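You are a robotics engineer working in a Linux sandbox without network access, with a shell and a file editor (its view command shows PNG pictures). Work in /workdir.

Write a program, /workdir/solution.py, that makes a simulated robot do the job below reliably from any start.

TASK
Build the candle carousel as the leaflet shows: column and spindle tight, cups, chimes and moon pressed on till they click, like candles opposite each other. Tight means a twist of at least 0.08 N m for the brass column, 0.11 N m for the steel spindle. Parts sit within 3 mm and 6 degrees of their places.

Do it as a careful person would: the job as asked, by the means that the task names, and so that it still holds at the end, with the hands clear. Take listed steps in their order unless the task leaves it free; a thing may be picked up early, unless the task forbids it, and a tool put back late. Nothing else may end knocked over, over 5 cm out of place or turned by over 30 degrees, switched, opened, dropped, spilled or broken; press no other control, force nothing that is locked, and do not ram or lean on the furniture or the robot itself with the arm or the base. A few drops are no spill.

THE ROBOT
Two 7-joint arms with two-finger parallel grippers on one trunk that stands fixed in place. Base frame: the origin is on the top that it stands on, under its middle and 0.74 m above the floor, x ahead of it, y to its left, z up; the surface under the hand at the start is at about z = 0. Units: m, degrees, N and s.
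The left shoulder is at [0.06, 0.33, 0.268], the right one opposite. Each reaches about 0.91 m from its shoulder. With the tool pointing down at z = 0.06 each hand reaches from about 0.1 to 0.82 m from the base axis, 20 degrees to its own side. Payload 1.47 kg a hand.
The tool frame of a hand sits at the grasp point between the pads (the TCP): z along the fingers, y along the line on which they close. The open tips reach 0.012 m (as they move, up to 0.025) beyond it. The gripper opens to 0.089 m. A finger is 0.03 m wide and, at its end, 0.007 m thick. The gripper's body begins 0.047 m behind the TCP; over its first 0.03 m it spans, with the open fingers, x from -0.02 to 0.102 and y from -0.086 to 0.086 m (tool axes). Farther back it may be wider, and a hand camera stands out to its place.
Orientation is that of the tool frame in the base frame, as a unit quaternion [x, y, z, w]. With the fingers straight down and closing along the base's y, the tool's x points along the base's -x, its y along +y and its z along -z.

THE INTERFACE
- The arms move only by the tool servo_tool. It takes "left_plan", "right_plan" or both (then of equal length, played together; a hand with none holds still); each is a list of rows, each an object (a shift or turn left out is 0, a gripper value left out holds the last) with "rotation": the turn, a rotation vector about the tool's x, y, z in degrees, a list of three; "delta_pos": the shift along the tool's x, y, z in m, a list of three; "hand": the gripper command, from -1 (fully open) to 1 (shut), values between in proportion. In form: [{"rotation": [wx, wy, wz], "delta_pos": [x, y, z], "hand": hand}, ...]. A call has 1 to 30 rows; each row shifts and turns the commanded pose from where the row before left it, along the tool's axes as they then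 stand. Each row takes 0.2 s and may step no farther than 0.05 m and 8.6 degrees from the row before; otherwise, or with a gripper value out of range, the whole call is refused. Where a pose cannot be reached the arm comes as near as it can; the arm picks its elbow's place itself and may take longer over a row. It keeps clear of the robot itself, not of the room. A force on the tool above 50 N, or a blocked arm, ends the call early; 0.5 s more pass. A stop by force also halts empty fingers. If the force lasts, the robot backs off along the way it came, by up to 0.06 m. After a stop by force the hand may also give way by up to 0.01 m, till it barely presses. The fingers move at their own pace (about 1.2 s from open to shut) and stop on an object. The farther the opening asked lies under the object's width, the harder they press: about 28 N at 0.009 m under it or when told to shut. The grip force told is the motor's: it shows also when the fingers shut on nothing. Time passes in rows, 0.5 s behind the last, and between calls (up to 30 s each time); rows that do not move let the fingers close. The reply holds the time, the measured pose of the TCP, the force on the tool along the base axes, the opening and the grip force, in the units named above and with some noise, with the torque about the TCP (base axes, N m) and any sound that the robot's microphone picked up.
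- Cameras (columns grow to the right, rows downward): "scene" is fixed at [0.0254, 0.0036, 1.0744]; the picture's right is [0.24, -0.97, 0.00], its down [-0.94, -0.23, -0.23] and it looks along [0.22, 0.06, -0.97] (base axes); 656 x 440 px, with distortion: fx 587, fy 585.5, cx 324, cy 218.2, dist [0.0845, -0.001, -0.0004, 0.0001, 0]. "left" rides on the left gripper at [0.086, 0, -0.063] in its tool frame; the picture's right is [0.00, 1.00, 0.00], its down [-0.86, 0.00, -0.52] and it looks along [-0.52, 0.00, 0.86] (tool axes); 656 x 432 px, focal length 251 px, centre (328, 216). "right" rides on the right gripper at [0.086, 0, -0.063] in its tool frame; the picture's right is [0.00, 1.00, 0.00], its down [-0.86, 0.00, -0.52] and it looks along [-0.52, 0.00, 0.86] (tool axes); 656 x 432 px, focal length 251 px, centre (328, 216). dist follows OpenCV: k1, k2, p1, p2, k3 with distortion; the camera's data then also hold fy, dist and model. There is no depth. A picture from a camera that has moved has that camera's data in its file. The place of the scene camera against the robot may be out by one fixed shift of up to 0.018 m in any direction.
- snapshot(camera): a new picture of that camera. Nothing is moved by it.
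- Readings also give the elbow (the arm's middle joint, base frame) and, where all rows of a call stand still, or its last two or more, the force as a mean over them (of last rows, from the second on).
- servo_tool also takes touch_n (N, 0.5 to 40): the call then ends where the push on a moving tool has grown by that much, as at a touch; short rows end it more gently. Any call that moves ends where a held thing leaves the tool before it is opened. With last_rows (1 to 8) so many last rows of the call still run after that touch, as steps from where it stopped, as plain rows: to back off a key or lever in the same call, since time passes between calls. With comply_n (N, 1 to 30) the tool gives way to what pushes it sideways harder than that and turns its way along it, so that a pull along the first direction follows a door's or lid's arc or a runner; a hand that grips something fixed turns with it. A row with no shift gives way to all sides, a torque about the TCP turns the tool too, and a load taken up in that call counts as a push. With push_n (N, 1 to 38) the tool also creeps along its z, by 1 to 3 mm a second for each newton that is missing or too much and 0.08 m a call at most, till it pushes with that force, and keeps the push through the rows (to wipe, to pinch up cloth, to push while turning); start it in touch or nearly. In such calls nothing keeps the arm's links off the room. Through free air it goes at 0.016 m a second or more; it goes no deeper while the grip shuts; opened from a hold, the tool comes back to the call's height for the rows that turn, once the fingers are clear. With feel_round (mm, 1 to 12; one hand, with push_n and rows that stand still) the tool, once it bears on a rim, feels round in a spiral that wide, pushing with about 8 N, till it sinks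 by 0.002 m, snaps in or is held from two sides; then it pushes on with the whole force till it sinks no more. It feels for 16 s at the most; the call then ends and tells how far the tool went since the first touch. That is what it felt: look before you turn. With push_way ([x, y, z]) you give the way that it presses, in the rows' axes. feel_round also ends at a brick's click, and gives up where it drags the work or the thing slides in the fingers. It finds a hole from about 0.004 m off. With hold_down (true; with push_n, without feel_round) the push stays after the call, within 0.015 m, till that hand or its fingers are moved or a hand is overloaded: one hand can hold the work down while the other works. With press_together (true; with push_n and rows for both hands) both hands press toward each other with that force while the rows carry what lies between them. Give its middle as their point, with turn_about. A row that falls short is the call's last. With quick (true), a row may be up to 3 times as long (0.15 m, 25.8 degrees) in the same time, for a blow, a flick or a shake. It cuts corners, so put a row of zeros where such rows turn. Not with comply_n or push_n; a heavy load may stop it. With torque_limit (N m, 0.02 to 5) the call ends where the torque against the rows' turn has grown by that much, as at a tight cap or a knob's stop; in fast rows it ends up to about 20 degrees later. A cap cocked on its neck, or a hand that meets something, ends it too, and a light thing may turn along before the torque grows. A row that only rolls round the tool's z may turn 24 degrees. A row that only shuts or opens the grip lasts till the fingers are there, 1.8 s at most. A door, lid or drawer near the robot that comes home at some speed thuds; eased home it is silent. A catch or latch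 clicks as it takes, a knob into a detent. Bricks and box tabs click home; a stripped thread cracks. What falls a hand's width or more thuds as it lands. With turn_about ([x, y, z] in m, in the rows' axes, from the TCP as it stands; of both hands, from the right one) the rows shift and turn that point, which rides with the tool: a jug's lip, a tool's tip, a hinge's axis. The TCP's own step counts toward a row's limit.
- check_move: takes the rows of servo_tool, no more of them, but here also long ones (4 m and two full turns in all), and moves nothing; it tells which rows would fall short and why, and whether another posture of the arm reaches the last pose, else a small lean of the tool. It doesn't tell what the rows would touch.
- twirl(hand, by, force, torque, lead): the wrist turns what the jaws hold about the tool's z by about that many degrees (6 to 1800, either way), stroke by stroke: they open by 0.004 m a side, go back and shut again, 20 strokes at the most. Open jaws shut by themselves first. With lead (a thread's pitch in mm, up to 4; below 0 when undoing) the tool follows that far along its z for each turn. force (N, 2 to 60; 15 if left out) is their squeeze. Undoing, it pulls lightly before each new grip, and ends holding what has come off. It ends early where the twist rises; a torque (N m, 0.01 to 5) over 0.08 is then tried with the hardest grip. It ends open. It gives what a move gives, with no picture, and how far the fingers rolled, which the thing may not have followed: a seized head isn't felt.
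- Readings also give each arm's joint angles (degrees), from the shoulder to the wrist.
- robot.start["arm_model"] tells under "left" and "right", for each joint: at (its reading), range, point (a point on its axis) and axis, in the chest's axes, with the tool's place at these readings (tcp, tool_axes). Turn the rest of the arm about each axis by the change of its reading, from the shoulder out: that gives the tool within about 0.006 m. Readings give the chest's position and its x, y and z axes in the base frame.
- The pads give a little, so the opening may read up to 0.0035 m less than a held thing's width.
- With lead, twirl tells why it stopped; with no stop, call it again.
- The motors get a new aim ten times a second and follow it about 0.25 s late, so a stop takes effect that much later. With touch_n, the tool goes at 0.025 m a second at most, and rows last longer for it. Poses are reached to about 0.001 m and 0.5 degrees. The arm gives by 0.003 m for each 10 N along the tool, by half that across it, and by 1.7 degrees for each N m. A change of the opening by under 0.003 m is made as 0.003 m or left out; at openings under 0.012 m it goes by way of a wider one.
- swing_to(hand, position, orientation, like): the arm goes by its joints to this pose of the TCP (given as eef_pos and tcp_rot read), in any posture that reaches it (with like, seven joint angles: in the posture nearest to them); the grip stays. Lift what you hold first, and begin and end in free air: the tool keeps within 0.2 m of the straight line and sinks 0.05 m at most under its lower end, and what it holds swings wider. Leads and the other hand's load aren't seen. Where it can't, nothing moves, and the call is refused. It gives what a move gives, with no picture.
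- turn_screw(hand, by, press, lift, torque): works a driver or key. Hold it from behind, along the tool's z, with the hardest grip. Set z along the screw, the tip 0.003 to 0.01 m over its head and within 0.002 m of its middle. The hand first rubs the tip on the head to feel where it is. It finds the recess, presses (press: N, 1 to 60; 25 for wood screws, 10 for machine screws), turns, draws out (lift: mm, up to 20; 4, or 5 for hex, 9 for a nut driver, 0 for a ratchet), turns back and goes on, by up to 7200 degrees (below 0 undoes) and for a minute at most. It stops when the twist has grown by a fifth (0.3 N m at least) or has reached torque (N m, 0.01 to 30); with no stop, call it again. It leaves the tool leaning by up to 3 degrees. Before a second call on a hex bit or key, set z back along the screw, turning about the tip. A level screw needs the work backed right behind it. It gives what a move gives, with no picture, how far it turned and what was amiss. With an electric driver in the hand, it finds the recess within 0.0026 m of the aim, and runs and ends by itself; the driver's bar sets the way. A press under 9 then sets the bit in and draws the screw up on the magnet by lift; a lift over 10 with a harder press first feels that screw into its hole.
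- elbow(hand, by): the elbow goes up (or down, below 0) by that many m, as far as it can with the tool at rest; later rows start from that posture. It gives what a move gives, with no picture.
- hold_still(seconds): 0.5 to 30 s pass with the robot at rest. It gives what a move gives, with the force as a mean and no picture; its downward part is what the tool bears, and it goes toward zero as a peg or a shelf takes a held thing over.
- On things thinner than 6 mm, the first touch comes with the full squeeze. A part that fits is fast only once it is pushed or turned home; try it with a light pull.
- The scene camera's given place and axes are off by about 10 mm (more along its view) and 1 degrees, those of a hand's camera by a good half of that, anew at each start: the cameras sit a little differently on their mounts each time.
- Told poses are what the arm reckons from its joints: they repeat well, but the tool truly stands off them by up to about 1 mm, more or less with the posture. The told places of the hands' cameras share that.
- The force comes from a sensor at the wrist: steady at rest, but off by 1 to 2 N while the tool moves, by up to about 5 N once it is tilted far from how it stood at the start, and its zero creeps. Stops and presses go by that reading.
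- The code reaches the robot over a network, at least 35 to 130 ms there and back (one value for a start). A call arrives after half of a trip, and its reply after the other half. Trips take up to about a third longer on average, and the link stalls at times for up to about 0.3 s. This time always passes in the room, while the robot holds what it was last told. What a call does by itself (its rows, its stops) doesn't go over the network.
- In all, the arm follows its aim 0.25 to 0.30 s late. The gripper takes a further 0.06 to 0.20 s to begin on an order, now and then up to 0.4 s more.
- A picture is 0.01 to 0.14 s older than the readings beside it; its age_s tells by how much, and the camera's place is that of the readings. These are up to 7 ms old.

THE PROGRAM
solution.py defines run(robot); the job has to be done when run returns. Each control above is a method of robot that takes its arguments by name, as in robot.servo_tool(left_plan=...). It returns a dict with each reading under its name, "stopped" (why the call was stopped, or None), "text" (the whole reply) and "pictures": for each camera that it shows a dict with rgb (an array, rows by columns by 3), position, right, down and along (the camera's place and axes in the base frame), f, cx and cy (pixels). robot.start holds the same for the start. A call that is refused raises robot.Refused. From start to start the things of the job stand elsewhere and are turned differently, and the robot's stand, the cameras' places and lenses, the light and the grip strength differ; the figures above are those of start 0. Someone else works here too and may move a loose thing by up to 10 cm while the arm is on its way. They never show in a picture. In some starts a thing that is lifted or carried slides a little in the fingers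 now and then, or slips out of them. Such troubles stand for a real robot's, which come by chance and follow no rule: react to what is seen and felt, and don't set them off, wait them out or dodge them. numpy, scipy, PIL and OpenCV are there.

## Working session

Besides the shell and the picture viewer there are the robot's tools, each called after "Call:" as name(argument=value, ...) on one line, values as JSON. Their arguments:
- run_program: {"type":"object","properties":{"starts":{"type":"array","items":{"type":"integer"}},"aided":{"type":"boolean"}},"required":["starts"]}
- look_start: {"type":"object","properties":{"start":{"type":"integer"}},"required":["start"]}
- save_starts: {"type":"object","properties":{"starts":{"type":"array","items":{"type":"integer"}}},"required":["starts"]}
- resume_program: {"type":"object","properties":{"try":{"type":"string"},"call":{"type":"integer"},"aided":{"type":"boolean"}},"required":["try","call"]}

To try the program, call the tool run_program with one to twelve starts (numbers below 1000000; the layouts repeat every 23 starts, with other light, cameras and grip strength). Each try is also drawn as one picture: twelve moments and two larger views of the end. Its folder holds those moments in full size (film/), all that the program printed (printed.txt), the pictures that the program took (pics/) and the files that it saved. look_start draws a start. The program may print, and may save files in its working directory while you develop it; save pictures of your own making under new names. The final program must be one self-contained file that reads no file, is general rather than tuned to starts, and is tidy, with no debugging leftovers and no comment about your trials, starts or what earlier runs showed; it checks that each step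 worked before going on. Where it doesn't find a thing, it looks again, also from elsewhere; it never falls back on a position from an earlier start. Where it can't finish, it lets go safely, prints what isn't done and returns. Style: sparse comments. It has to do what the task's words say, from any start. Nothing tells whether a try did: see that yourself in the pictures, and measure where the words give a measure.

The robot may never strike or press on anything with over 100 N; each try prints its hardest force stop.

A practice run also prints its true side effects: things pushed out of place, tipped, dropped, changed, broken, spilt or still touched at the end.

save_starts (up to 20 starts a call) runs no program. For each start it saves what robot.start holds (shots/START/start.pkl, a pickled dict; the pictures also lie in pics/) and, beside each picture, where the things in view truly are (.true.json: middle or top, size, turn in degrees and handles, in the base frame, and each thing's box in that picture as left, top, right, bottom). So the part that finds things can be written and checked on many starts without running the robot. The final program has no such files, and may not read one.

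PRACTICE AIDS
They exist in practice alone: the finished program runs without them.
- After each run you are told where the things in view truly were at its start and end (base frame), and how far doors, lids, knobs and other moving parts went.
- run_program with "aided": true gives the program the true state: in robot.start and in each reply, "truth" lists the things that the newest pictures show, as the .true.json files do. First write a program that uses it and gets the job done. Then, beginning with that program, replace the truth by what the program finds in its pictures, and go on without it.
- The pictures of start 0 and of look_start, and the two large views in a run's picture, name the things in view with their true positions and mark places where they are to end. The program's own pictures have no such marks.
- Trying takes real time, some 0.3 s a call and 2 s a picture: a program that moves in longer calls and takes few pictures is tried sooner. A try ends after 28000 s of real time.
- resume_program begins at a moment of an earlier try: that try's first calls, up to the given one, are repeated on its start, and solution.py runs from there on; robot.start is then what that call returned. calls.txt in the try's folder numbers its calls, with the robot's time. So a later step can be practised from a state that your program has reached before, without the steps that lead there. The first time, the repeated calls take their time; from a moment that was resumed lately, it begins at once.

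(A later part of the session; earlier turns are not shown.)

```bash
cd /workdir && grep -n "fetch spindle" -A400 runs/036_start71/log.txt | grep -A75 "> insert" | cut -c1-200 | head -90; ls dev/keep/logs | grep -i "_4\b\|_27\|_50\|_4.txt"
```

```text
303-#202 t355 > insert left column
304-#203 t356   . servo l [334.6 -81.2 158.6] F [-0.1  0.3 -0.8] Mz 0.00 o 15.7 q [ 54   9   2 118   0  53 -80]
305-#204 t358   . servo l [334.2 -80.8 152. ] F [-0.6  0.7  0. ] Mz 0.00 o 15.7 q [ 54  10   3 118   0  52 -80] !! stopped in row 6 (left hand): TOUCH; 
306-#204 t358 < insert True left [-0.3  0.   6.4] 
307-#204 t358 > bites left
308-#205 t359   . servo r [ 334.4 -196.   203.4] F [ 0.   0.9 -0.4] Mz -0.01 o 19.2 q [-10 -16  -8 158  62  84  37]
309-#206 t362   . swing r [ 299.5 -320.2  300.6] F [0.1 0.3 0.3] Mz -0.01 o 19.2 q [ -5 -49   5 144   4  85 148] off 1
310-#207 t363   . servo l [334.1 -80.7 152. ] F [ 0.  -0.2 -2.4] Mz 0.00 o 15.7 q [ 54  10   3 118   0  52 -80]
311-#208 t370   . servo l [334.9 -78.8 152.5] F [-0.2 -0.2 -1.1] Mz 0.00 o 15.7 q [ 72  10 -16 119   3  52 148]
312-#209 t370   . servo l [334.9 -78.8 152.4] F [-0.2  0.2 -0.7] Mz 0.00 o 15.7 q [ 72  10 -16 119   3  52 148]
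313-#210 t377   . servo l [334.  -80.6 151.5] F [-0.6  0.8  0. ] Mz 0.00 o 15.7 q [ 48  10   9 118  -2  52 -97]
314-#211 t379   . servo l [334.2 -79.8 151.4] F [-0.3  1.1  0.1] Mz 0.00 o 15.7 q [  47   10    9  118   -2   52 -146]
315-#212 t380   . servo l [334.2 -79.8 151.4] F [ 0.2  0.3 -2.3] Mz -0.02 o 15.7 q [  47   10    9  118   -2   52 -146]
316-#213 t381   . servo l [334.1 -79.7 151.4] F [ 0.5 -0.2 -5.3] Mz 0.00 o 15.7 q [  47   10    9  118   -2   52 -146]
317-#214 t382   . servo l [334.2 -79.8 151.4] F [-0.1  0.9 -3.6] Mz 0.00 o 15.7 q [  47   10    9  118   -2   52 -146]
318-#214 t382 < bites True 
319-#215 t383   . servo l [334.2 -79.8 151.5] F [-0.2  0.7 -0.9] Mz 0.00 o 24.8 q [  47   10    9  118   -2   52 -146]
320-#215 t383 > screw left spindle
321-#216 t384   . servo l [335.4 -80.4 151.4] F [0.  0.6 0. ] Mz 0.00 o 24.8 q [  47   10    9  118   -2   52 -146]
322-#217 t388   . servo l [335.  -80.4 151.5] F [-0.2  0.4  0.1] Mz -0.01 o 24.8 q [ 68  10 -12 119   3  52 146]
323-#218 t389   . servo l [334.9 -80.4 151.4] F [-0.4  0.4  0. ] Mz 0.00 o 15.9 q [ 68  10 -12 119   3  52 146]
324-#219 t393   . servo l [335.1 -80.3 150.5] F [ 0.1  0.1 -0.1] Mz -0.02 o 15.7 q [  47   10   10  119   -2   52 -126]
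325-#220 t394   . servo l [335.1 -80.3 150.5] F [-0.1  0.1 -0.1] Mz -0.01 o 15.7 q [  46   10   10  119   -2   52 -129]
326-#221 t396   . servo l [335.1 -80.4 150.5] F [0.  0.4 0. ] Mz 0.00 o 15.7 q [  46   10   10  119   -2   52 -132]
327-#222 t397   . servo l [335.  -80.4 150.5] F [-0.1  0.5 -0.1] Mz 0.00 o 25.7 q [  46   10   10  119   -2   52 -132]
328-#223 t400   . servo l [334.5 -80.5 150.4] F [-0.1  0.5  0. ] Mz 0.00 o 25.7 q [ 66  10 -10 119   2  52 147]
329-#224 t402   . servo l [334.6 -80.5 150.4] F [ 0.1  0.4 -0. ] Mz 0.00 o 15.9 q [ 66  10 -10 119   2  52 147]
330-#225 t406   . servo l [335.1 -80.1 149.6] F [ 0.1 -0.   0.1] Mz 0.00 o 15.9 q [  50   10    7  119   -1   52 -128]
331-#226 t407   . servo l [335.1 -80.1 149.6] F [-0.1  0.3  0.1] Mz 0.01 o 15.9 q [  50   10    7  119   -2   52 -130]
332-#227 t408   . servo l [335.1 -80.2 149.6] F [-0.   0.4  0.2] Mz 0.00 o 15.9 q [  49   10    7  119   -2   52 -133]
333-#228 t409   . servo l [335.1 -80.1 149.5] F [-0.2  0.5  0.2] Mz 0.00 o 25.7 q [  49   10    7  119   -2   52 -133]
334-#229 t412   . servo l [335.  -79.8 150.3] F [-0.2  0.7  0. ] Mz 0.00 o 25.7 q [ 70  10 -14 119   3  52 147]
335-#230 t414   . servo l [334.8 -79.8 150.2] F [-0.4  0.6  0.1] Mz 0.00 o 15.9 q [ 70  10 -14 119   3  52 147]
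336-#231 t417   . servo l [334.4 -80.1 149.4] F [-0.3  0.7  0.2] Mz -0.02 o 15.9 q [  48   10    9  119   -2   52 -127]
337-#232 t418   . servo l [334.4 -80.1 149.4] F [-0.1  0.7  0.1] Mz 0.01 o 15.9 q [  48   10    9  119   -2   52 -129]
338-#233 t420   . servo l [334.4 -80.1 149.4] F [-0.1  0.6  0.1] Mz 0.01 o 15.9 q [  47   10    9  119   -2   52 -132]
339-#234 t421   . servo l [334.4 -80.1 149.4] F [-0.2  0.5 -0. ] Mz -0.01 o 25.7 q [  47   10    9  119   -2   52 -132]
340-#235 t424   . servo l [335.1 -80.3 149.5] F [-0.3  0.4  0.3] Mz 0.00 o 25.7 q [ 68  10 -13 119   3  52 147]
341-#236 t426   . servo l [334.8 -80.4 149.4] F [-0.7  0.5  0.3] Mz -0.01 o 15.9 q [ 68  10 -13 119   3  52 147]
342-#237 t429   . servo l [334.8 -80.2 149.1] F [ 0.  -0.   0.1] Mz 0.01 o 15.9 q [  47   10   10  119   -2   52 -126]
343-#238 t430   . servo l [334.8 -80.3 149.1] F [-0.1  0.3  0.2] Mz 0.02 o 15.9 q [  46   10   10  119   -2   52 -129]
344-#239 t432   . servo l [334.8 -80.3 149.1] F [-0.1  0.4  0.1] Mz 0.01 o 15.9 q [  46   10   11  119   -3   52 -132]
345-#240 t433   . servo l [334.8 -80.3 149. ] F [-0.2  0.5  0.1] Mz 0.00 o 25.7 q [  46   10   11  119   -3   52 -132]
346-#241 t436   . servo l [334.7 -80.3 149. ] F [-0.2  0.4  0. ] Mz 0.00 o 25.9 q [ 66  10 -10 119   2  52 146]
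347-#242 t438   . servo l [334.6 -80.3 148.9] F [-0.4  0.5  0.1] Mz 0.00 o 15.9 q [ 66  10 -10 119   2  52 146]
348-#243 t441   . servo l [334.8 -80.1 147.9] F [0.1 0.5 0. ] Mz -0.01 o 15.9 q [  49   10    7  119   -2   52 -127]
349-#244 t442   . servo l [334.8 -80.1 147.9] F [-0.2  0.3  0.2] Mz 0.00 o 15.9 q [  49   10    8  119   -2   52 -130]
350-#245 t444   . servo l [334.8 -80.1 147.9] F [-0.3  0.1  0.3] Mz 0.01 o 15.9 q [  49   10    8  119   -2   52 -133]
351-#246 t444   . servo l [334.8 -80.  147.9] F [-0.1  0.3  0.2] Mz 0.00 o 25.7 q [  49   10    8  119   -2   52 -133]
352-#247 t448   . servo l [335.3 -80.  147.9] F [-0.1  0.4  0.2] Mz 0.00 o 25.7 q [ 69  10 -14 119   3  52 146]
353-#248 t449   . servo l [334.8 -80.  147.9] F [-0.5  0.5  0.3] Mz -0.01 o 15.7 q [ 69  10 -14 119   3  52 146]
354-#249 t454   . servo l [334.7 -79.9 147.3] F [ 0.3 -0.   0. ] Mz -0.01 o 15.7 q [  47   10    9  119   -2   51 -126]
355-#250 t455   . servo l [334.7 -79.9 147.3] F [ 0.1 -0.1  0.2] Mz 0.01 o 15.7 q [  47   10   10  119   -2   51 -129]
356-#251 t456   . servo l [334.7 -79.9 147.3] F [-0.  -0.1 -0.1] Mz 0.01 o 15.7 q [  46   10   10  119   -2   51 -132]
357-#252 t458   . servo l [334.8 -80.  147.5] F [-0.1  0.4 -0.4] Mz 0.00 o 25.7 q [  46   10   10  119   -2   51 -132]
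358-#253 t462   . servo l [335.1 -80.2 147.7] F [-0.2  0.4  0. ] Mz 0.00 o 25.9 q [ 67  10 -11 119   3  51 146]
359-#254 t463   . servo l [334.7 -80.2 147.7] F [-0.8  0.5  0.3] Mz 0.00 o 15.9 q [ 67  10 -11 119   3  51 146]
360-#255 t467   . servo l [334.8 -80.1 147.1] F [0.2 0.1 0.1] Mz -0.03 o 15.9 q [  45   10   12  119   -3   51 -126]
361-#256 t468   . servo l [334.8 -80.1 147.1] F [-0.1  0.2  0.3] Mz 0.01 o 15.9 q [  45   10   12  119   -3   51 -129]
362-#257 t470   . servo l [334.8 -80.1 147.1] F [-0.1  0.2  0.1] Mz 0.00 o 15.9 q [  44   10   12  119   -3   51 -132]
363-#258 t471   . servo l [334.8 -80.1 147. ] F [-0.1  0.3  0.1] Mz 0.00 o 25.7 q [  44   10   12  119   -3   51 -132]
364-#259 t474   . servo l [335.1 -79.5 146.9] F [-0.2  0.2  0.2] Mz 0.01 o 25.7 q [ 70  10 -15 119   3  51 145]
365-#260 t476   . servo l [334.8 -79.6 146.8] F [-0.7  0.3  0.3] Mz -0.02 o 15.7 q [ 70  10 -15 119   3  51 145]
366-#261 t477   . servo l [335.2 -79.7 146.7] F [-0.4  0.2  0. ] Mz -0.01 o 15.7 q [ 64  10  -8 119   2  51  92] !! stopped in row 4 (left hand): the torque grew by the amount asked; =
367-#262 t478   . servo l [335.2 -79.8 146.7] F [-0.   0.2  0.1] Mz 0.04 o 15.7 q [ 64  10  -8 119   2  51  89]
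368-#263 t479   . servo l [335.2 -79.8 146.7] F [0.2 0.4 0.1] Mz 0.06 o 15.7 q [ 63  10  -8 119   2  51  86]
369-#264 t481   . servo l [335.2 -79.8 146.7] F [0.1 0.2 0.2] Mz 0.08 o 15.7 q [ 63  10  -7 119   2  51  83]
370-#265 t482   . servo l [335.2 -79.8 146.7] F [0.1 0.1 0.1] Mz 0.09 o 15.7 q [ 63  10  -7 119   2  51  80]
371-#266 t483   . servo l [335.2 -79.9 146.7] F [-0.4 -0.   0.2] Mz 0.14 o 15.7 q [ 62  10  -7 119   2  51  78]
372-#267 t484   . servo l [335.2 -79.9 146.7] F [-0.4  0.1  0.3] Mz 0.15 o 15.7 q [ 62  10  -6 119   2  51  75]
373-#268 t486   . servo l [335.3 -79.9 146.7] F [0.1 0.2 0.1] Mz 0.15 o 15.9 q [ 62  10  -6 119   1  51  72]
374-#269 t487   . servo l [335.3 -79.9 146.7] F [0.1 0.3 0.1] Mz 0.16 o 15.9 q [ 62  10  -6 119   1  51  69]
375-#270 t488   . servo l [335.6 -79.9 146.7] F [0.5 0.2 0.1] Mz 0.16 o 15.9 q [ 61  10  -6 119   1  51  66]
376-#271 t489   . servo l [336.2 -79.9 146.9] F [ 0.9 -0.1  0.1] Mz 0.13 o 15.9 q [ 61  10  -5 119   1  51  62]
377-#272 t490   . servo l [335.8 -80.  146.9] F [ 2.2  0.6 -0.1] Mz 0.13 o 15.9 q [ 61  10  -5 119   1  51  60]
378-#273 t492   . servo l [335.3 -80.1 146.5] F [0.4 0.4 0.4] Mz 0.10 o 15.9 q [ 60  10  -4 119   1  51  57]
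--
440-#315 t543 > insert right bar
441-#316 t545   . servo r [ 344.3 -121.1  152.6] F [-0.   0.1 -0.3] Mz 0.00 o 12.7 q [ 22 -17  14 147   7  50  93]
442-#317 t547   . servo r [ 344.6 -121.   146.4] F [-0.1  0.7 -0.6] Mz -0.01 o 12.7 q [ 22 -16  14 147   7  49  94] !! stopped in row 7 (right hand): TOUCH; 
443-#318 t548   . servo r [ 344.6 -120.9  146.4] F [-0.3  0.3  0.1] Mz -0.01 o 12.7 q [ 22 -16  14 147   7  49  94]
444-#319 t549   . servo r [ 344.7 -120.9  146.4] F [-0.9 -0.3  2.6] Mz 0.00 o 12.7 q [ 22 -16  14 147   7  49  94]
445-#320 t550   . servo r [ 344.9 -120.9  146.1] F [-2.4 -1.3  6.4] Mz 0.00 o 12.7 q [ 21 -16  14 147   7  49  94]
446-#321 t552   . servo r [ 344.8 -120.5  145.7] F [-1.6 -1.4  7.3] Mz 0.00 o 12.7 q [ 22 -16  14 147   7  49  94]
447-#322 t553   . servo r [ 344.9 -120.6  145.6] F [-2.5  0.1  7.9] Mz -0.01 o 12.7 q [ 22 -16  14 147   7  49  93]
448-#323 t554   . servo r [ 344.7 -120.9  144.4] F [-0.7 -1.4  7.5] Mz -0.01 o 12.7 q [ 22 -16  14 148   7  48  94]
449-#324 t555   . servo r [ 344.7 -120.9  144.4] F [-0.8 -1.8  9.3] Mz -0.01 o 12.7 q [ 22 -16  14 148   7  48  94]
450-#325 t556   . servo r [ 344.8 -121.1  144.1] F [-2.2 -0.4 10.7] Mz 0.00 o 12.7 q [ 22 -16  14 148   7  48  93]
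451-#326 t558   . servo r [ 344.7 -120.9  144.2] F [ 0.6  0.8 -1.9] Mz -0.01 o 12.7 q [ 21 -16  14 148   7  48  94]
452-#327 t559   . servo r [ 344.8 -120.9  144.1] F [-0.9 -0.7  2.1] Mz -0.01 o 12.7 q [ 21 -16  14 148   7  48  94]
```

```bash
cd /workdir && sed -n 240,300p runs/039_start71/log.txt | cut -c1-330
```

```text
#167 t298   . servo r [ 217.  -269.4  154.5] F [0.  0.3 0.1] Mz 0.02 o 21.3 q [-15 -34   0 163  24  84  30]
#168 t299   . swing r [ 246.6 -311.3  215.9] F [0.1 0.5 0. ] Mz 0.03 o 21.3 q [-18 -30  -4 149  19  95  30] off 0
#169 t302   . swing r [ 525.4 -374.7  350.5] F [0.1 0.4 0.1] Mz -0.05 o 21.3 q [ -3 -28   5 142 -54  33 -36] off 0
#170 t304   . swing r [367.5 -23.3 342.2] F [ 0.   1.3 -0.3] Mz -0.13 o 21.3 q [   9  -27   16  134 -126  -30 -102] off 2
#171 t306   . swing r [ 185.6 -264.1  151.8] F [0.2 0.1 0.1] Mz 0.00 o 21.3 q [  -2  -32   18  158 -168  -54  -58] off 0
#172 t307   . servo r [ 186.  -264.5   55. ] F [0.1 0.1 0.2] Mz -0.01 o 21.3 q [  -4  -14   24  164 -168  -30  -56]
#173 t307   . snap right
#173 t307 > approach right bar
#174 t308   . servo r [ 185.8 -264.3   54.2] F [0.  0.3 0.2] Mz 0.00 o 21.3 q [  -4  -14   24  164 -168  -29  -56]
#175 t310   . servo r [ 186.3 -264.2   34.3] F [ 0.2 -0.1  0.2] Mz 0.00 o 21.3 q [  -5   -8   27  165 -169  -24  -53] !! right hand out of reach, approached as far as the arm can: row 5 (row 5: the arm would meet the robot's body; short by 0.004 m and 0.0 degrees)
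#175 t310 < approach TROUBLE the right hand fell short of its aim
#175 t310 < pick TROUBLE the right hand fell short of its aim
#175 t310 < fetch TROUBLE the right hand fell short of its aim
#175 t310 PRINT Trouble: the right hand fell short of its aim.
#175 t310 > recover
#176 t310   . servo r [ 186.2 -264.1   35.6] F [0.2 0.  0. ] Mz 0.00 o 21.3 q [  -5   -9   26  165 -169  -24  -54] !! right hand out of reach, approached as far as the arm can: row 1 (row 1: the arm would meet the robot's body; short by 0.013 m and 0.0 degrees)
#176 t310 < recover TROUBLE the right hand fell short of its aim
#176 t310 PRINT Trouble: the right hand fell short of its aim.
#176 t310 > recover
#177 t311   . servo r [ 186.1 -264.1   35.6] F [0. 0. 0.] Mz 0.00 o 21.3 q [  -5   -9   26  165 -169  -24  -54] !! right hand out of reach, approached as far as the arm can: row 1 (row 1: the arm would meet the robot's body; short by 0.029 m and 0.0 degrees)
#177 t311 < recover TROUBLE the right hand fell short of its aim
#177 t311 PRINT Trouble: the right hand fell short of its aim.
#177 t311 > recover
#178 t312   . servo r [ 186.1 -264.1   35.6] F [0.1 0.1 0.2] Mz 0.00 o 21.3 q [  -5   -9   26  165 -169  -24  -54] !! right hand out of reach, approached as far as the arm can: row 1 (row 1: the arm would meet the robot's body; short by 0.029 m and 0.0 degrees)
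#178 t312 < recover TROUBLE the right hand fell short of its aim
#178 t312 PRINT Trouble: the right hand fell short of its aim.
#178 t312 > recover
#179 t313   . servo r [ 186.1 -264.1   35.6] F [0.2 0.  0.1] Mz 0.00 o 21.3 q [  -5   -9   26  165 -169  -24  -54] !! right hand out of reach, approached as far as the arm can: row 1 (row 1: the arm would meet the robot's body; short by 0.029 m and 0.0 degrees)
#179 t313 < recover TROUBLE the right hand fell short of its aim
#179 t313 PRINT Trouble: the right hand fell short of its aim.
#179 t313 > recover
#180 t314   . servo r [ 186.1 -264.1   35.6] F [0.2 0.1 0.1] Mz -0.01 o 21.3 q [  -5   -9   26  165 -169  -24  -54] !! right hand out of reach, approached as far as the arm can: row 1 (row 1: the arm would meet the robot's body; short by 0.029 m and 0.0 degrees)
#180 t314 < recover TROUBLE the right hand fell short of its aim
#180 t314 PRINT Trouble: the right hand fell short of its aim.
#180 t314 > recover
#181 t314   . servo r [ 186.1 -264.1   35.6] F [0.1 0.1 0. ] Mz 0.00 o 21.3 q [  -5   -9   26  165 -169  -24  -54] !! right hand out of reach, approached as far as the arm can: row 1 (row 1: the arm would meet the robot's body; short by 0.029 m and 0.0 degrees)
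#181 t314 < recover TROUBLE the right hand fell short of its aim
#181 t314 PRINT Trouble: the right hand fell short of its aim.
#181 t314 > recover
#182 t315   . servo r [ 186.1 -264.1   35.6] F [0.1 0.1 0.2] Mz -0.01 o 21.3 q [  -5   -9   26  165 -169  -24  -54] !! right hand out of reach, approached as far as the arm can: row 1 (row 1: the arm would meet the robot's body; short by 0.029 m and 0.0 degrees)
#182 t315 < recover TROUBLE the right hand fell short of its aim
#182 t315 PRINT Trouble: the right hand fell short of its aim.
#182 t315 > recover
#183 t316   . servo r [ 186.1 -264.1   35.6] F [0.2 0.  0.1] Mz 0.00 o 21.3 q [  -5   -9   26  165 -169  -24  -54] !! right hand out of reach, approached as far as the arm can: row 1 (row 1: the arm would meet the robot's body; short by 0.029 m and 0.0 degrees)
#183 t316 < recover TROUBLE the right hand fell short of its aim
#183 t316 PRINT Trouble: the right hand fell short of its aim.
#183 t316 > recover
#184 t317   . servo r [ 186.1 -264.1   35.6] F [0.2 0.2 0. ] Mz 0.00 o 21.3 q [  -5   -9   26  165 -169  -24  -54] !! right hand out of reach, approached as far as the arm can: row 1 (row 1: the arm would meet the robot's body; short by 0.029 m and 0.0 degrees)
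#184 t317 < recover TROUBLE the right hand fell short of its aim
#184 t317 PRINT Trouble: the right hand fell short of its aim.
#184 t317 > recover
#185 t318   . servo r [ 186.1 -264.1   35.6] F [0.1 0.2 0.1] Mz 0.00 o 21.3 q [  -5   -9   26  165 -169  -24  -54] !! right hand out of reach, approached as far as the arm can: row 1 (row 1: the arm would meet the robot's body; short by 0.029 m and 0.0 degrees)
#185 t318 < recover TROUBLE the right hand fell short of its aim
#185 t318 PRINT Trouble: the right hand fell short of its aim.
#185 t318 > recover
#186 t318   . servo r [ 186.1 -264.1   35.6] F [0.1 0.  0. ] Mz 0.00 o 21.3 q [  -5   -9   26  165 -169  -24  -54] !! right hand out of reach, approached as far as the arm can: row 1 (row 1: the arm would meet the robot's body; short by 0.029 m and 0.0 degrees)
#186 t318 < recover TROUBLE the right hand fell short of its aim
#186 t318 PRINT Trouble: the right hand fell short of its aim.
#186 t318 > recover
#187 t319   . servo r [ 186.1 -264.1   35.6] F [0.2 0.2 0.1] Mz 0.00 o 21.3 q [  -5   -9   26  165 -169  -24  -54] !! right hand out of reach, approached as far as the arm can: row 1 (row 1: the arm would meet the robot's body; short by 0.029 m and 0.0 degrees)
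#187 t319 < recover TROUBLE the right hand fell short of its aim
```

Call:
run_program(starts=[82,64], aided=true)

```text
start 82: the program ran to its end; ended at 626 s after 457 calls; force stops 0; side effects: none; picture: runs/040_start82/film.png
truly, at the start (base frame, m): carousel base middle [0.351, -0.123, 0.013], turned 6.0 degrees; purple spell candle middle [0.255, 0.216, 0.054], turned -90.0 degrees; white spell candle middle [0.325, 0.216, 0.054], turned -90.0 degrees; purple spell candle middle [0.395, 0.216, 0.054], turned -90.0 degrees; white spell candle middle [0.465, 0.216, 0.054], turned -90.0 degrees; bell bar middle [0.179, -0.369, 0.009], turned 81.0 degrees; rotor hub middle [0.493, -0.474, 0.035], turned 93.0 degrees; rotor vane middle [0.244, -0.473, 0.02], turned -90.0 degrees; rotor vane middle [0.149, -0.496, 0.01], turned -49.0 degrees; rotor vane middle [0.36, -0.473, 0.02], turned -90.0 degrees; rotor vane middle [0.418, -0.473, 0.02], turned -90.0 degrees; rotor vane middle [0.503, -0.405, 0.014], turned 173.0 degrees; candle cup middle [0.255, 0.141, 0.032], turned -90.0 degrees; candle cup middle [0.325, 0.141, 0.032], turned -90.0 degrees; candle cup middle [0.395, 0.141, 0.032], turned -90.0 degrees; candle cup middle [0.465, 0.141, 0.032], turned -90.0 degrees
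truly, at the end (base frame, m): carousel base middle [0.351, -0.123, 0.013], turned 6.0 degrees; bell bar middle [0.351, -0.123, 0.099], turned 7.0 degrees; rotor hub middle [0.493, -0.474, 0.035], turned 93.0 degrees; rotor vane middle [0.244, -0.473, 0.02], turned -90.0 degrees; rotor vane middle [0.149, -0.496, 0.01], turned -49.0 degrees; rotor vane middle [0.36, -0.473, 0.02], turned -90.0 degrees; rotor vane middle [0.418, -0.473, 0.02], turned -90.0 degrees; rotor vane middle [0.503, -0.405, 0.014], turned 173.0 degrees; candle cup middle [0.255, 0.141, 0.032], turned -90.0 degrees; candle cup middle [0.325, 0.141, 0.032], turned -90.0 degrees; candle cup middle [0.395, 0.141, 0.032], turned -90.0 degrees; candle cup middle [0.465, 0.141, 0.032], turned -90.0 degrees; brass column middle [0.351, -0.123, 0.064], turned -109.0 degrees; steel spindle middle [0.351, -0.123, 0.14], turned -98.0 degrees; copper chime middle [0.311, -0.128, 0.111], turned -59.0 degrees; copper chime middle [0.392, -0.118, 0.111], turned -88.0 degrees
ERR ZeroDivisionError('division by zero') [('run', 2615), ('run', 2463), ('build', 2451), ('advance', 2443), ('<lambda>', 2606)]
end: unfitted 15 calls 388 t 626 wall 809 cpu 37

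start 64: the program ran to its end; ended at 658 s after 462 calls; force stops 0; side effects: none; picture: runs/040_start64/film.png
truly, at the start (base frame, m): carousel base middle [0.37, 0.069, 0.013], turned 29.0 degrees; purple spell candle middle [0.24, 0.416, 0.054], turned -86.0 degrees; white spell candle middle [0.31, 0.42, 0.054], turned -86.0 degrees; purple spell candle middle [0.379, 0.425, 0.054], turned -86.0 degrees; white spell candle middle [0.449, 0.429, 0.054], turned -86.0 degrees; bell bar middle [0.25, -0.149, 0.028], turned -90.0 degrees; rotor hub middle [0.419, -0.169, 0.035], turned 60.0 degrees; rotor vane middle [0.295, -0.318, 0.014], turned 49.0 degrees; rotor vane middle [0.134, -0.192, 0.01], turned 30.0 degrees; rotor vane middle [0.36, -0.273, 0.02], turned -90.0 degrees; rotor vane middle [0.418, -0.273, 0.02], turned -90.0 degrees; rotor vane middle [0.476, -0.273, 0.02], turned -90.0 degrees; candle cup middle [0.244, 0.341, 0.032], turned -86.0 degrees; candle cup middle [0.314, 0.345, 0.032], turned -86.0 degrees; candle cup middle [0.384, 0.35, 0.032], turned -86.0 degrees; candle cup middle [0.454, 0.354, 0.032], turned -86.0 degrees
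truly, at the end (base frame, m): carousel base middle [0.37, 0.069, 0.013], turned 29.0 degrees; purple spell candle middle [0.24, 0.416, 0.054], turned -86.0 degrees; white spell candle middle [0.31, 0.42, 0.054], turned -86.0 degrees; white spell candle middle [0.449, 0.429, 0.054], turned -86.0 degrees; bell bar middle [0.37, 0.069, 0.099], turned -60.0 degrees; rotor hub middle [0.419, -0.169, 0.035], turned 60.0 degrees; rotor vane middle [0.295, -0.318, 0.014], turned 49.0 degrees; rotor vane middle [0.134, -0.192, 0.01], turned 30.0 degrees; rotor vane middle [0.36, -0.273, 0.02], turned -90.0 degrees; rotor vane middle [0.418, -0.273, 0.02], turned -90.0 degrees; rotor vane middle [0.476, -0.273, 0.02], turned -90.0 degrees; candle cup middle [0.244, 0.341, 0.032], turned -86.0 degrees; candle cup middle [0.314, 0.345, 0.032], turned -86.0 degrees; candle cup middle [0.384, 0.35, 0.032], turned -86.0 degrees; candle cup middle [0.454, 0.354, 0.032], turned -86.0 degrees; brass column middle [0.37, 0.069, 0.064], turned -105.0 degrees
ERR ZeroDivisionError('division by zero') [('run', 2615), ('run', 2463), ('build', 2451), ('advance', 2443), ('<lambda>', 2606)]
end: unfitted 15 calls 390 t 658 wall 860 cpu 43
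```

```bash
cd /workdir && for s in 82 64; do echo == $s; grep -A400 "fetch spindle" runs/040_start$s/log.txt | grep -A130 "> insert" | cut -c1-130 | awk '/SPY/{printf "   bar %s\n",$5; next} {printf "%s", substr($0,1,118); if ($0 !~ /servo/) printf "\n"}' | head -64; done
```

```text
== 82
#213 t364 > insert left column
#214 t365   . servo l [ 351.1 -122.   160.4] F [-0.1  0.  -0.8] Mz -0.02 o 16.1 q [ 30  19  30 107 -11  57 -49]   bar 8.0
#215 t367   . servo l [ 351.3 -122.2  153.2] F [-0.4  0.2  0.2] Mz -0.01 o 16.1 q [ 30  20  30 108 -11  56 -48] !! sto   bar 8.0
#215 t367 < insert True left [0.4 0.5 6.2] 
#215 t367 > bites left
#216 t368   . servo r [ 351.5 -238.7  203.4] F [-0.1 -0.2  0.9] Mz -0.03 o 26.0 q [-16 -10 -10 151  57  88  35]#217 t370   . swing r [ 480.3 -295.8  455.1] F [ 0.  -0.4  0.4] Mz 0.01 o 26.0 q [-22 -24   6 114  40  79 112] off 2
#218 t372   . swing r [ 299.8 -319.9  300.1] F [-0.2 -0.1  0.4] Mz -0.01 o 26.0 q [ -5 -49   5 144   4  85 148] off 1
#219 t373   . servo l [ 351.3 -122.1  153.2] F [ 0.  -0.5 -2.3] Mz -0.01 o 16.1 q [ 30  20  30 108 -11  56 -48]   bar 8.0
#220 t378   . servo l [ 351.5 -122.5  154.2] F [-1.4 -0.1 -0.4] Mz -0.02 o 16.1 q [ 53  17   4 108  -2  55 144]   bar -171.0
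#221 t379   . servo l [ 351.4 -122.7  153.8] F [-0.8 -0.1 -0.6] Mz -0.01 o 16.1 q [ 53  17   4 108  -2  55 143]   bar -171.0
#222 t386   . servo l [ 351.1 -122.4  153.1] F [-0.1  0.2 -0.1] Mz -0.01 o 16.1 q [ 22  22  40 107 -16  57 -98]   bar -171.0
#223 t388   . servo l [ 351.1 -122.6  153. ] F [-0.1 -0.2 -0.5] Mz 0.00 o 16.1 q [  16   24   47  107  -20   58 -138]   bar -171.0
#224 t389   . servo l [ 351.1 -122.6  153. ] F [ 0.1 -0.6 -2.4] Mz -0.01 o 15.6 q [  16   24   46  107  -20   58 -137]   bar -171.0
#225 t390   . servo l [ 351.  -122.5  153. ] F [ 0.4 -1.1 -5.2] Mz 0.00 o 15.6 q [  16   24   47  107  -20   58 -137]   bar -171.0
#226 t391   . servo l [ 351.1 -122.6  153. ] F [-0.1  0.  -3.6] Mz -0.01 o 15.6 q [  16   24   46  107  -20   58 -137]   bar -171.0
#226 t391 < bites True 
#227 t392   . servo l [ 351.1 -122.6  153.1] F [-0.2  0.1 -0.8] Mz -0.03 o 24.7 q [  16   24   46  107  -20   58 -137]   bar -171.0
#227 t392 > screw left spindle
#228 t393   . servo l [ 350.8 -122.5  152.7] F [-0.1  0.   0.1] Mz -0.02 o 24.7 q [  16   24   47  107  -20   57 -137]   bar -171.0
#229 t397   . servo l [ 351.1 -122.3  153. ] F [-0.1  0.1 -0. ] Mz -0.02 o 24.7 q [ 52  17   6 108  -2  55 137]   bar -171.0
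#230 t398   . servo l [ 351.  -122.2  152.9] F [-0.3  0.1  0.1] Mz -0.01 o 16.1 q [ 52  17   6 108  -2  55 137]   bar -171.0
#231 t402   . servo l [ 350.8 -122.6  152.3] F [-0.7 -0.7  0.2] Mz -0.02 o 16.1 q [  20   22   42  107  -18   57 -119]   bar -178.0
#232 t403   . servo l [ 350.9 -122.8  152.3] F [-2.3  1.4  0.8] Mz 0.00 o 16.1 q [  20   22   42  107  -18   57 -122]   bar -178.0
#233 t405   . servo l [ 350.8 -122.6  152.3] F [-1.   0.2  0.1] Mz -0.01 o 16.1 q [  19   23   42  107  -18   57 -125]   bar -178.0
#234 t406   . servo l [ 350.8 -122.6  152.2] F [-0.3  0.1  0. ] Mz -0.02 o 25.5 q [  19   23   42  107  -18   57 -125]   bar -178.0
#235 t409   . servo l [ 351.3 -122.5  152.9] F [ 0. -0. -0.] Mz -0.02 o 25.5 q [ 53  17   5 108  -2  55 138]   bar -178.0
#236 t411   . servo l [ 350.9 -122.5  152.9] F [-0.7  0.2  0.2] Mz -0.03 o 16.1 q [ 53  17   5 108  -2  55 138]   bar -178.0
#237 t414   . servo l [ 351.  -122.6  152.1] F [-0.3 -0.4  0.1] Mz -0.02 o 16.1 q [  19   23   42  107  -18   57 -118]   bar 174.0
#238 t415   . servo l [ 351.  -122.6  152. ] F [ 0.1 -0.   0.1] Mz 0.00 o 16.1 q [  19   23   43  107  -18   57 -121]   bar 174.0
#239 t416   . servo l [ 351.  -122.7  152. ] F [ 0.1 -0.1  0.2] Mz 0.01 o 16.1 q [  19   23   43  107  -19   57 -124]   bar 174.0
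#240 t418   . servo l [ 351.  -122.7  152. ] F [-0.1 -0.1  0.1] Mz -0.01 o 26.0 q [  19   23   43  107  -19   57 -124]   bar 174.0
#241 t421   . servo l [ 351.4 -122.3  152.1] F [ 0.1  0.  -0. ] Mz -0.02 o 26.0 q [ 52  17   5 108  -2  55 138]   bar 174.0
#242 t423   . servo l [ 351.  -122.3  152.1] F [-0.6  0.3  0.1] Mz -0.01 o 15.6 q [ 52  17   5 108  -2  55 138]   bar 174.0
#243 t426   . servo l [ 350.7 -122.3  151.5] F [-1.9 -0.4  0.6] Mz -0.04 o 15.6 q [  20   22   41  108  -17   57 -120]   bar 167.0
#244 t427   . servo l [ 350.9 -122.5  151.5] F [-3.2  1.2  0.9] Mz -0.01 o 15.6 q [  20   23   42  107  -18   57 -122]   bar 167.0
#245 t429   . servo l [ 350.9 -122.5  151.5] F [-3.4  1.2  1. ] Mz -0.01 o 15.6 q [  20   23   42  107  -18   57 -125]   bar 167.0
#246 t430   . servo l [ 351.8 -122.7  151.7] F [-0.7  0.3  0.1] Mz -0.02 o 25.5 q [  20   23   42  107  -18   57 -125]   bar 167.0
#247 t433   . servo l [ 351.7 -122.2  151.8] F [ 0.1 -0.1 -0.1] Mz -0.02 o 25.5 q [ 53  17   4 108  -2  54 138]   bar 167.0
#248 t435   . servo l [ 351.1 -122.   151.6] F [-0.8  0.2  0.2] Mz -0.01 o 16.1 q [ 53  17   4 108  -2  55 138]   bar 167.0
#249 t438   . servo l [ 350.8 -122.4  151. ] F [-2.7  0.4  0.5] Mz 0.00 o 16.1 q [  19   23   42  107  -18   57 -119]   bar 160.0
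#250 t440   . servo l [ 350.8 -122.4  151. ] F [-2.4  1.4  0.9] Mz 0.01 o 16.1 q [  19   23   43  107  -18   57 -122]   bar 160.0
#251 t441   . servo l [ 350.8 -122.3  151. ] F [-2.1  0.1  0.9] Mz -0.03 o 16.1 q [  18   23   44  107  -19   57 -124]   bar 160.0
#252 t442   . servo l [ 351.4 -122.3  150.7] F [-0.4  0.1  0.4] Mz -0.01 o 26.0 q [  18   23   43  107  -19   57 -124]   bar 160.0
#253 t446   . servo l [ 351.6 -122.4  150.3] F [ 0.1 -0.1 -0. ] Mz -0.01 o 26.0 q [ 53  17   5 108  -2  54 138]   bar 160.0
#254 t447   . servo l [ 351.1 -122.4  150.2] F [-0.7  0.2  0.2] Mz -0.02 o 16.1 q [ 52  17   5 108  -2  54 138]   bar 160.0
#255 t452   . servo l [ 350.7 -122.5  149.6] F [-0.  -0.7  0.1] Mz -0.03 o 16.1 q [  21   22   41  107  -17   57 -119]   bar 145.0
#256 t453   . servo l [ 350.7 -122.5  149.6] F [ 0.3 -0.4 -0.1] Mz -0.01 o 16.1 q [  20   23   41  107  -18   57 -122]   bar 145.0
#257 t454   . servo l [ 350.7 -122.5  149.6] F [ 0.1 -0.5 -0.1] Mz -0.02 o 16.1 q [  20   23   42  107  -18   57 -125]   bar 145.0
#258 t455   . servo l [ 351.  -122.8  150.1] F [ 0.1 -0.1 -0.8] Mz -0.02 o 25.5 q [  20   23   42  107  -18   57 -125]   bar 145.0
#259 t459   . servo l [ 351.5 -122.2  150.2] F [ 0.1 -0.  -0.1] Mz -0.01 o 25.5 q [ 54  17   4 108  -1  54 139]   bar 145.0
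#260 t460   . servo l [ 351.2 -122.3  150. ] F [-0.5  0.1  0.1] Mz -0.01 o 16.1 q [ 53  17   4 108  -1  54 139]   bar 145.0
#261 t464   . servo l [ 351.  -122.5  149.3] F [-2.   0.5  0.4] Mz 0.00 o 16.1 q [  20   23   42  107  -18   57 -118]   bar 138.0
#262 t465   . servo l [ 351.  -122.5  149.3] F [-2.2  1.5  0.7] Mz 0.00 o 16.1 q [  19   23   43  107  -18   57 -121]   bar 138.0
#263 t466   . servo l [ 350.9 -122.5  149.3] F [-0.5  0.3 -0.1] Mz -0.01 o 16.1 q [  19   23   43  107  -19   57 -124]   bar 138.0
#264 t468   . servo l [ 350.9 -122.5  149.3] F [ 0.   0.  -0.2] Mz -0.01 o 25.5 q [  19   23   43  107  -19   57 -124]   bar 138.0
#265 t471   . servo l [ 351.3 -122.3  149.5] F [ 0.2  0.2 -0.2] Mz -0.01 o 25.5 q [ 53  18   5 108  -2  54 138]   bar 138.0
#266 t472   . servo l [ 351.2 -122.3  149.4] F [-0.1  0.2 -0.1] Mz -0.03 o 16.1 q [ 53  18   5 108  -2  54 138]   bar 138.0
#267 t477   . servo l [ 351.  -122.4  148.6] F [-0.3 -0.7 -0. ] Mz -0.04 o 16.1 q [  21   22   41  108  -17   56 -119]   bar 133.0
#268 t478   . servo l [ 350.9 -122.4  148.6] F [ 0.1 -0.2 -0.1] Mz -0.01 o 16.1 q [  20   23   41  108  -18   56 -122]   bar 133.0
#269 t479   . servo l [ 350.9 -122.4  148.6] F [-0.  -0.1 -0.1] Mz 0.01 o 16.1 q [  20   23   42  107  -18   57 -125]   bar 133.0
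#270 t480   . servo l [ 350.9 -122.4  148.5] F [ 0.   0.1 -0.2] Mz -0.02 o 26.0 q [  20   23   42  107  -18   57 -125]   bar 133.0
#271 t484   . servo l [ 351.8 -122.4  149.5] F [-0.1  0.1 -0.1] Mz -0.01 o 26.0 q [ 54  17   4 108  -2  54 139]   bar 133.0
#272 t486   . servo l [ 351.1 -122.6  149.4] F [-1.2  0.6  0.2] Mz -0.02 o 15.6 q [ 54  17   4 108  -1  54 139]   bar 133.0
#273 t488   . servo l [ 351.1 -122.7  149.1] F [ 0.3 -0.1  0. ] Mz -0.06 o 15.6 q [ 38  19  21 108  -8  55  12] !! sto   bar 22.0
== 64
#198 t364 > insert left column
#199 t366   . servo l [370.1  69.8 158.6] F [-0.1 -0.1 -0.5] Mz 0.00 o 16.0 q [ 41  -7  -1 137   1  50 -67]   bar -59.0
#200 t368   . servo l [369.8  68.6 152.7] F [-0.8 -0.6  0.2] Mz 0.00 o 16.0 q [ 41  -6  -1 137   1  49 -67] !! stopped   bar -59.0
#200 t368 < insert True left [-0.5 -0.3  6.6] 
#200 t368 > bites left
#201 t368   . servo r [408.7 -40.3 203.5] F [0.3 0.3 0.5] Mz 0.08 o 25.5 q [ -9  10  20 130  68  78  42]#202 t370   . swing r [ 434.8 -110.9  230.8] F [0.2 0.1 0.4] Mz 0.04 o 25.5 q [-14   9  15 125  61  88  44] off 0
#203 t372   . swing r [ 299.8 -320.1  300.2] F [ 0.3  0.2 -0.1] Mz -0.01 o 25.5 q [-19 -50  14 144  10  86 140] off 1
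#204 t374   . servo l [369.8  68.7 152.7] F [-1.2 -3.6 -2. ] Mz 0.01 o 16.0 q [ 41  -6  -1 138   1  49 -67]   bar -59.0
#205 t380   . servo l [369.8  68.1 153.2] F [ 0.8 -5.9 -2.3] Mz -0.02 o 15.6 q [ 25  -6  16 137   2  50 150]   bar 143.0
#206 t380   . servo l [369.8  68.1 153.2] F [ 0.6 -5.7 -2.2] Mz -0.01 o 15.6 q [ 25  -6  16 137   2  50 150]   bar 143.0
#207 t387   . servo l [370.3  69.7 152.4] F [-0.2 -1.1  0.2] Mz 0.01 o 15.6 q [  37   -6    2  137    1   49 -100]   bar 143.0
#208 t389   . servo l [370.6  68.8 152.1] F [ 3.3 -3.2 -1.5] Mz 0.03 o 15.6 q [  40   -6    0  137    0   49 -149]   bar 143.0
#209 t390   . servo l [370.6  68.9 152.1] F [ 4.1 -3.5 -3.4] Mz 0.02 o 15.6 q [  40   -6    0  137    0   49 -149]   bar 143.0
#210 t391   . servo l [370.6  68.8 152.1] F [ 3.3 -2.9 -1.4] Mz 0.00 o 15.6 q [  40   -6    0  137    0   49 -149]   bar 143.0
#210 t391 < bites True 
#211 t393   . servo l [370.6  68.8 152.1] F [ 0.  -0.3  0.2] Mz 0.02 o 24.7 q [  40   -6    0  137    0   49 -149]   bar 143.0
#211 t393 > screw left spindle
#212 t394   . servo l [370.4  69.8 152.2] F [-0.1 -0.3  0.3] Mz 0.02 o 24.7 q [  40   -6    0  137    0   49 -149]   bar 143.0
#213 t398   . servo l [369.9  69.5 151.4] F [-0.1 -0.2  0.3] Mz 0.00 o 24.7 q [ 19  -7  20 138   3  49 148]   bar 143.0
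#214 t399   . servo l [369.5  69.4 151.4] F [-1.  -0.5  0.5] Mz -0.01 o 16.0 q [ 19  -7  20 138   3  49 148]   bar 143.0
#215 t404   . servo l [369.2  68.9 150.8] F [-0.8 -3.8  0.2] Mz 0.01 o 16.0 q [  34   -6    6  138    1   49 -128]   bar 138.0
#216 t405   . servo l [369.1  69.  150.8] F [-0.5 -3.9  0.2] Mz 0.01 o 16.0 q [  35   -6    6  138    1   49 -132]   bar 138.0
#217 t407   . servo l [369.1  69.  150.8] F [-0.3 -3.6  0.3] Mz 0.01 o 16.0 q [  35   -6    5  138    1   49 -134]   bar 138.0
#218 t408   . servo l [370.5  69.7 151.1] F [-0.2 -1.1 -0.2] Mz 0.01 o 25.5 q [  35   -6    5  138    1   49 -134]   bar 138.0
#219 t411   . servo l [370.3  69.9 151.6] F [-0.1 -0.1  0.3] Mz 0.00 o 25.5 q [ 16  -7  24 138   4  49 148]   bar 138.0
#220 t413   . servo l [369.5  70.1 151.2] F [-1.4 -0.6  0.6] Mz -0.02 o 15.6 q [ 16  -7  24 138   4  49 148]   bar 138.0
#221 t417   . servo l [368.9  69.1 150.3] F [-2.2 -2.8  0.4] Mz 0.02 o 15.6 q [  32   -6    8  138    1   49 -128]   bar 132.0
#222 t419   . servo l [368.9  69.2 150.3] F [-2.1 -3.1  0.4] Mz 0.02 o 15.6 q [  32   -6    8  138    1   49 -131]   bar 132.0
#223 t420   . servo l [368.9  69.2 150.3] F [-1.8 -3.2  0.3] Mz 0.01 o 15.6 q [  32   -6    8  138    1   49 -134]   bar 132.0
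#224 t421   . servo l [369.6  70.5 150.4] F [-0.4 -1.   0.3] Mz 0.01 o 25.5 q [  32   -6    8  138    1   49 -134]   bar 132.0
#225 t425   . servo l [370.1  70.3 150.7] F [ 0.  -0.3  0.2] Mz 0.01 o 25.5 q [ 20  -7  19 138   3  49 149]   bar 132.0
#226 t426   . servo l [369.4  70.  150.6] F [-1.5 -0.6  0.7] Mz -0.01 o 16.0 q [ 21  -7  19 138   3  49 149]   bar 132.0
#227 t430   . servo l [369.1  69.3 150.1] F [-1.9 -2.8  0.2] Mz 0.02 o 16.0 q [  35   -6    5  138    1   49 -129]   bar 123.0
#228 t431   . servo l [369.1  69.3 150. ] F [-1.9 -3.4  0.2] Mz 0.02 o 16.0 q [  35   -6    5  138    1   49 -132]   bar 123.0
#229 t432   . servo l [369.1  69.4 150. ] F [-1.9 -3.6  0.3] Mz 0.04 o 16.0 q [  35   -6    5  138    1   49 -135]   bar 123.0
#230 t434   . servo l [369.8  70.5 149.7] F [-0.4 -1.   0.2] Mz 0.01 o 25.8 q [  35   -6    4  138    1   49 -134]   bar 123.0
#231 t437   . servo l [369.7  70.1 150.5] F [-0.1 -0.2  0.3] Mz -0.01 o 25.8 q [ 17  -7  23 138   4  49 148]   bar 123.0
#232 t439   . servo l [369.6  69.8 149.5] F [-0.8 -0.5  0.4] Mz 0.01 o 16.0 q [ 17  -7  23 138   4  49 148]   bar 123.0
#233 t443   . servo l [368.9  69.  148.6] F [-1.2 -3.1  0.3] Mz 0.00 o 16.0 q [  33   -6    7  138    1   48 -128]   bar 96.0
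#234 t444   . servo l [368.9  69.  148.6] F [-0.6 -3.3  0.2] Mz 0.02 o 16.0 q [  33   -6    7  138    1   48 -132]   bar 96.0
#235 t445   . servo l [368.9  69.  148.6] F [-0.5 -3.5  0.1] Mz 0.00 o 16.0 q [  33   -6    7  138    1   48 -134]   bar 96.0
#236 t446   . servo l [370.3  69.6 150. ] F [-0.2 -0.9 -0.5] Mz -0.01 o 25.8 q [  33   -6    7  138    1   49 -134]   bar 96.0
#237 t450   . servo l [369.5  70.3 149.3] F [-0.1 -0.1  0.2] Mz 0.01 o 25.8 q [ 22  -7  18 138   3  48 149]   bar 96.0
#238 t451   . servo l [369.4  70.  149.2] F [-0.7 -0.4  0.4] Mz -0.01 o 15.6 q [ 22  -7  18 138   3  48 149]   bar 96.0
#239 t455   . servo l [368.8  69.1 148.5] F [-1.5 -2.4  0.2] Mz 0.00 o 15.6 q [  36   -6    4  138    1   48 -129]   bar 86.0
#240 t456   . servo l [368.7  69.2 148.5] F [-0.9 -3.4  0.2] Mz 0.00 o 15.6 q [  36   -6    4  138    1   48 -132]   bar 86.0
#241 t458   . servo l [368.7  69.2 148.4] F [-0.5 -3.7  0.2] Mz 0.02 o 15.6 q [  36   -6    4  138    1   48 -135]   bar 86.0
#242 t459   . servo l [370.2  70.3 148.7] F [-0.3 -1.1 -0.3] Mz 0.00 o 25.5 q [  36   -6    4  138    1   49 -135]   bar 86.0
#243 t462   . servo l [369.9  70.5 149. ] F [ 0.  -0.1  0.2] Mz 0.01 o 25.5 q [ 18  -7  22 138   3  48 148]   bar 86.0
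#244 t464   . servo l [369.4  70.3 149. ] F [-1.4 -0.6  0.4] Mz -0.02 o 16.0 q [ 18  -7  22 138   3  49 148]   bar 86.0
#245 t469   . servo l [368.7  69.  148.3] F [-3.1 -3.   1. ] Mz -0.01 o 16.0 q [  33   -6    7  138    1   48 -128]   bar 78.0
#246 t470   . servo l [368.6  69.1 148.3] F [-1.5 -2.9  0.3] Mz 0.02 o 16.0 q [  33   -6    7  138    1   48 -132]   bar 78.0
#247 t471   . servo l [368.6  69.2 148.3] F [-1.6 -2.9  0.1] Mz 0.00 o 16.0 q [  33   -6    7  138    1   48 -134]   bar 78.0
#248 t472   . servo l [369.3  70.3 148.1] F [-0.4 -0.7  0.2] Mz 0.00 o 25.5 q [  33   -6    7  138    1   48 -134]   bar 78.0
#249 t476   . servo l [370.   70.1 148.3] F [-0.2 -0.2  0.3] Mz 0.00 o 25.5 q [ 22  -6  18 138   3  48 149]   bar 78.0
#250 t477   . servo l [369.6  69.8 148.1] F [-1.3 -0.5  0.5] Mz 0.00 o 16.0 q [ 22  -6  18 138   3  48 149]   bar 78.0
#251 t482   . servo l [369.2  69.  147.4] F [-2.4 -2.8  0.2] Mz 0.01 o 16.0 q [  36   -6    4  138    1   48 -129]   bar 7.0
#252 t483   . servo l [369.2  69.1 147.4] F [-2.2 -3.3  0.3] Mz 0.01 o 16.0 q [  36   -6    4  138    1   48 -132]   bar 4.0
#253 t484   . servo l [369.2  69.1 147.4] F [-2.  -3.2  0.2] Mz 0.02 o 16.0 q [  36   -6    4  138    1   48 -135]   bar 2.0
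#254 t485   . servo l [369.7  69.9 147.3] F [-0.5 -0.9  0.3] Mz -0.01 o 25.8 q [  36   -6    4  138    1   48 -135]   bar 1.0
#255 t489   . servo l [369.9  70.3 147.4] F [-0.1 -0.2  0.3] Mz 0.00 o 25.8 q [ 18  -7  22 138   3  48 148]   bar 1.0
#256 t490   . servo l [369.5  70.1 147.4] F [-1.  -0.3  0.6] Mz -0.01 o 15.6 q [ 18  -7  22 138   3  48 148]   bar 1.0
#257 t492   . servo l [370.3  70.  147.1] F [ 0.  -0.5  0.1] Mz -0.03 o 15.6 q [ 21  -6  19 138   3  48  91] !! stoppe   bar -37.0
#258 t493   . servo l [370.4  70.  147.1] F [-0.2 -0.7  0.2] Mz 0.05 o 15.6 q [ 21  -6  19 138   3  48  88]   bar -40.0
```

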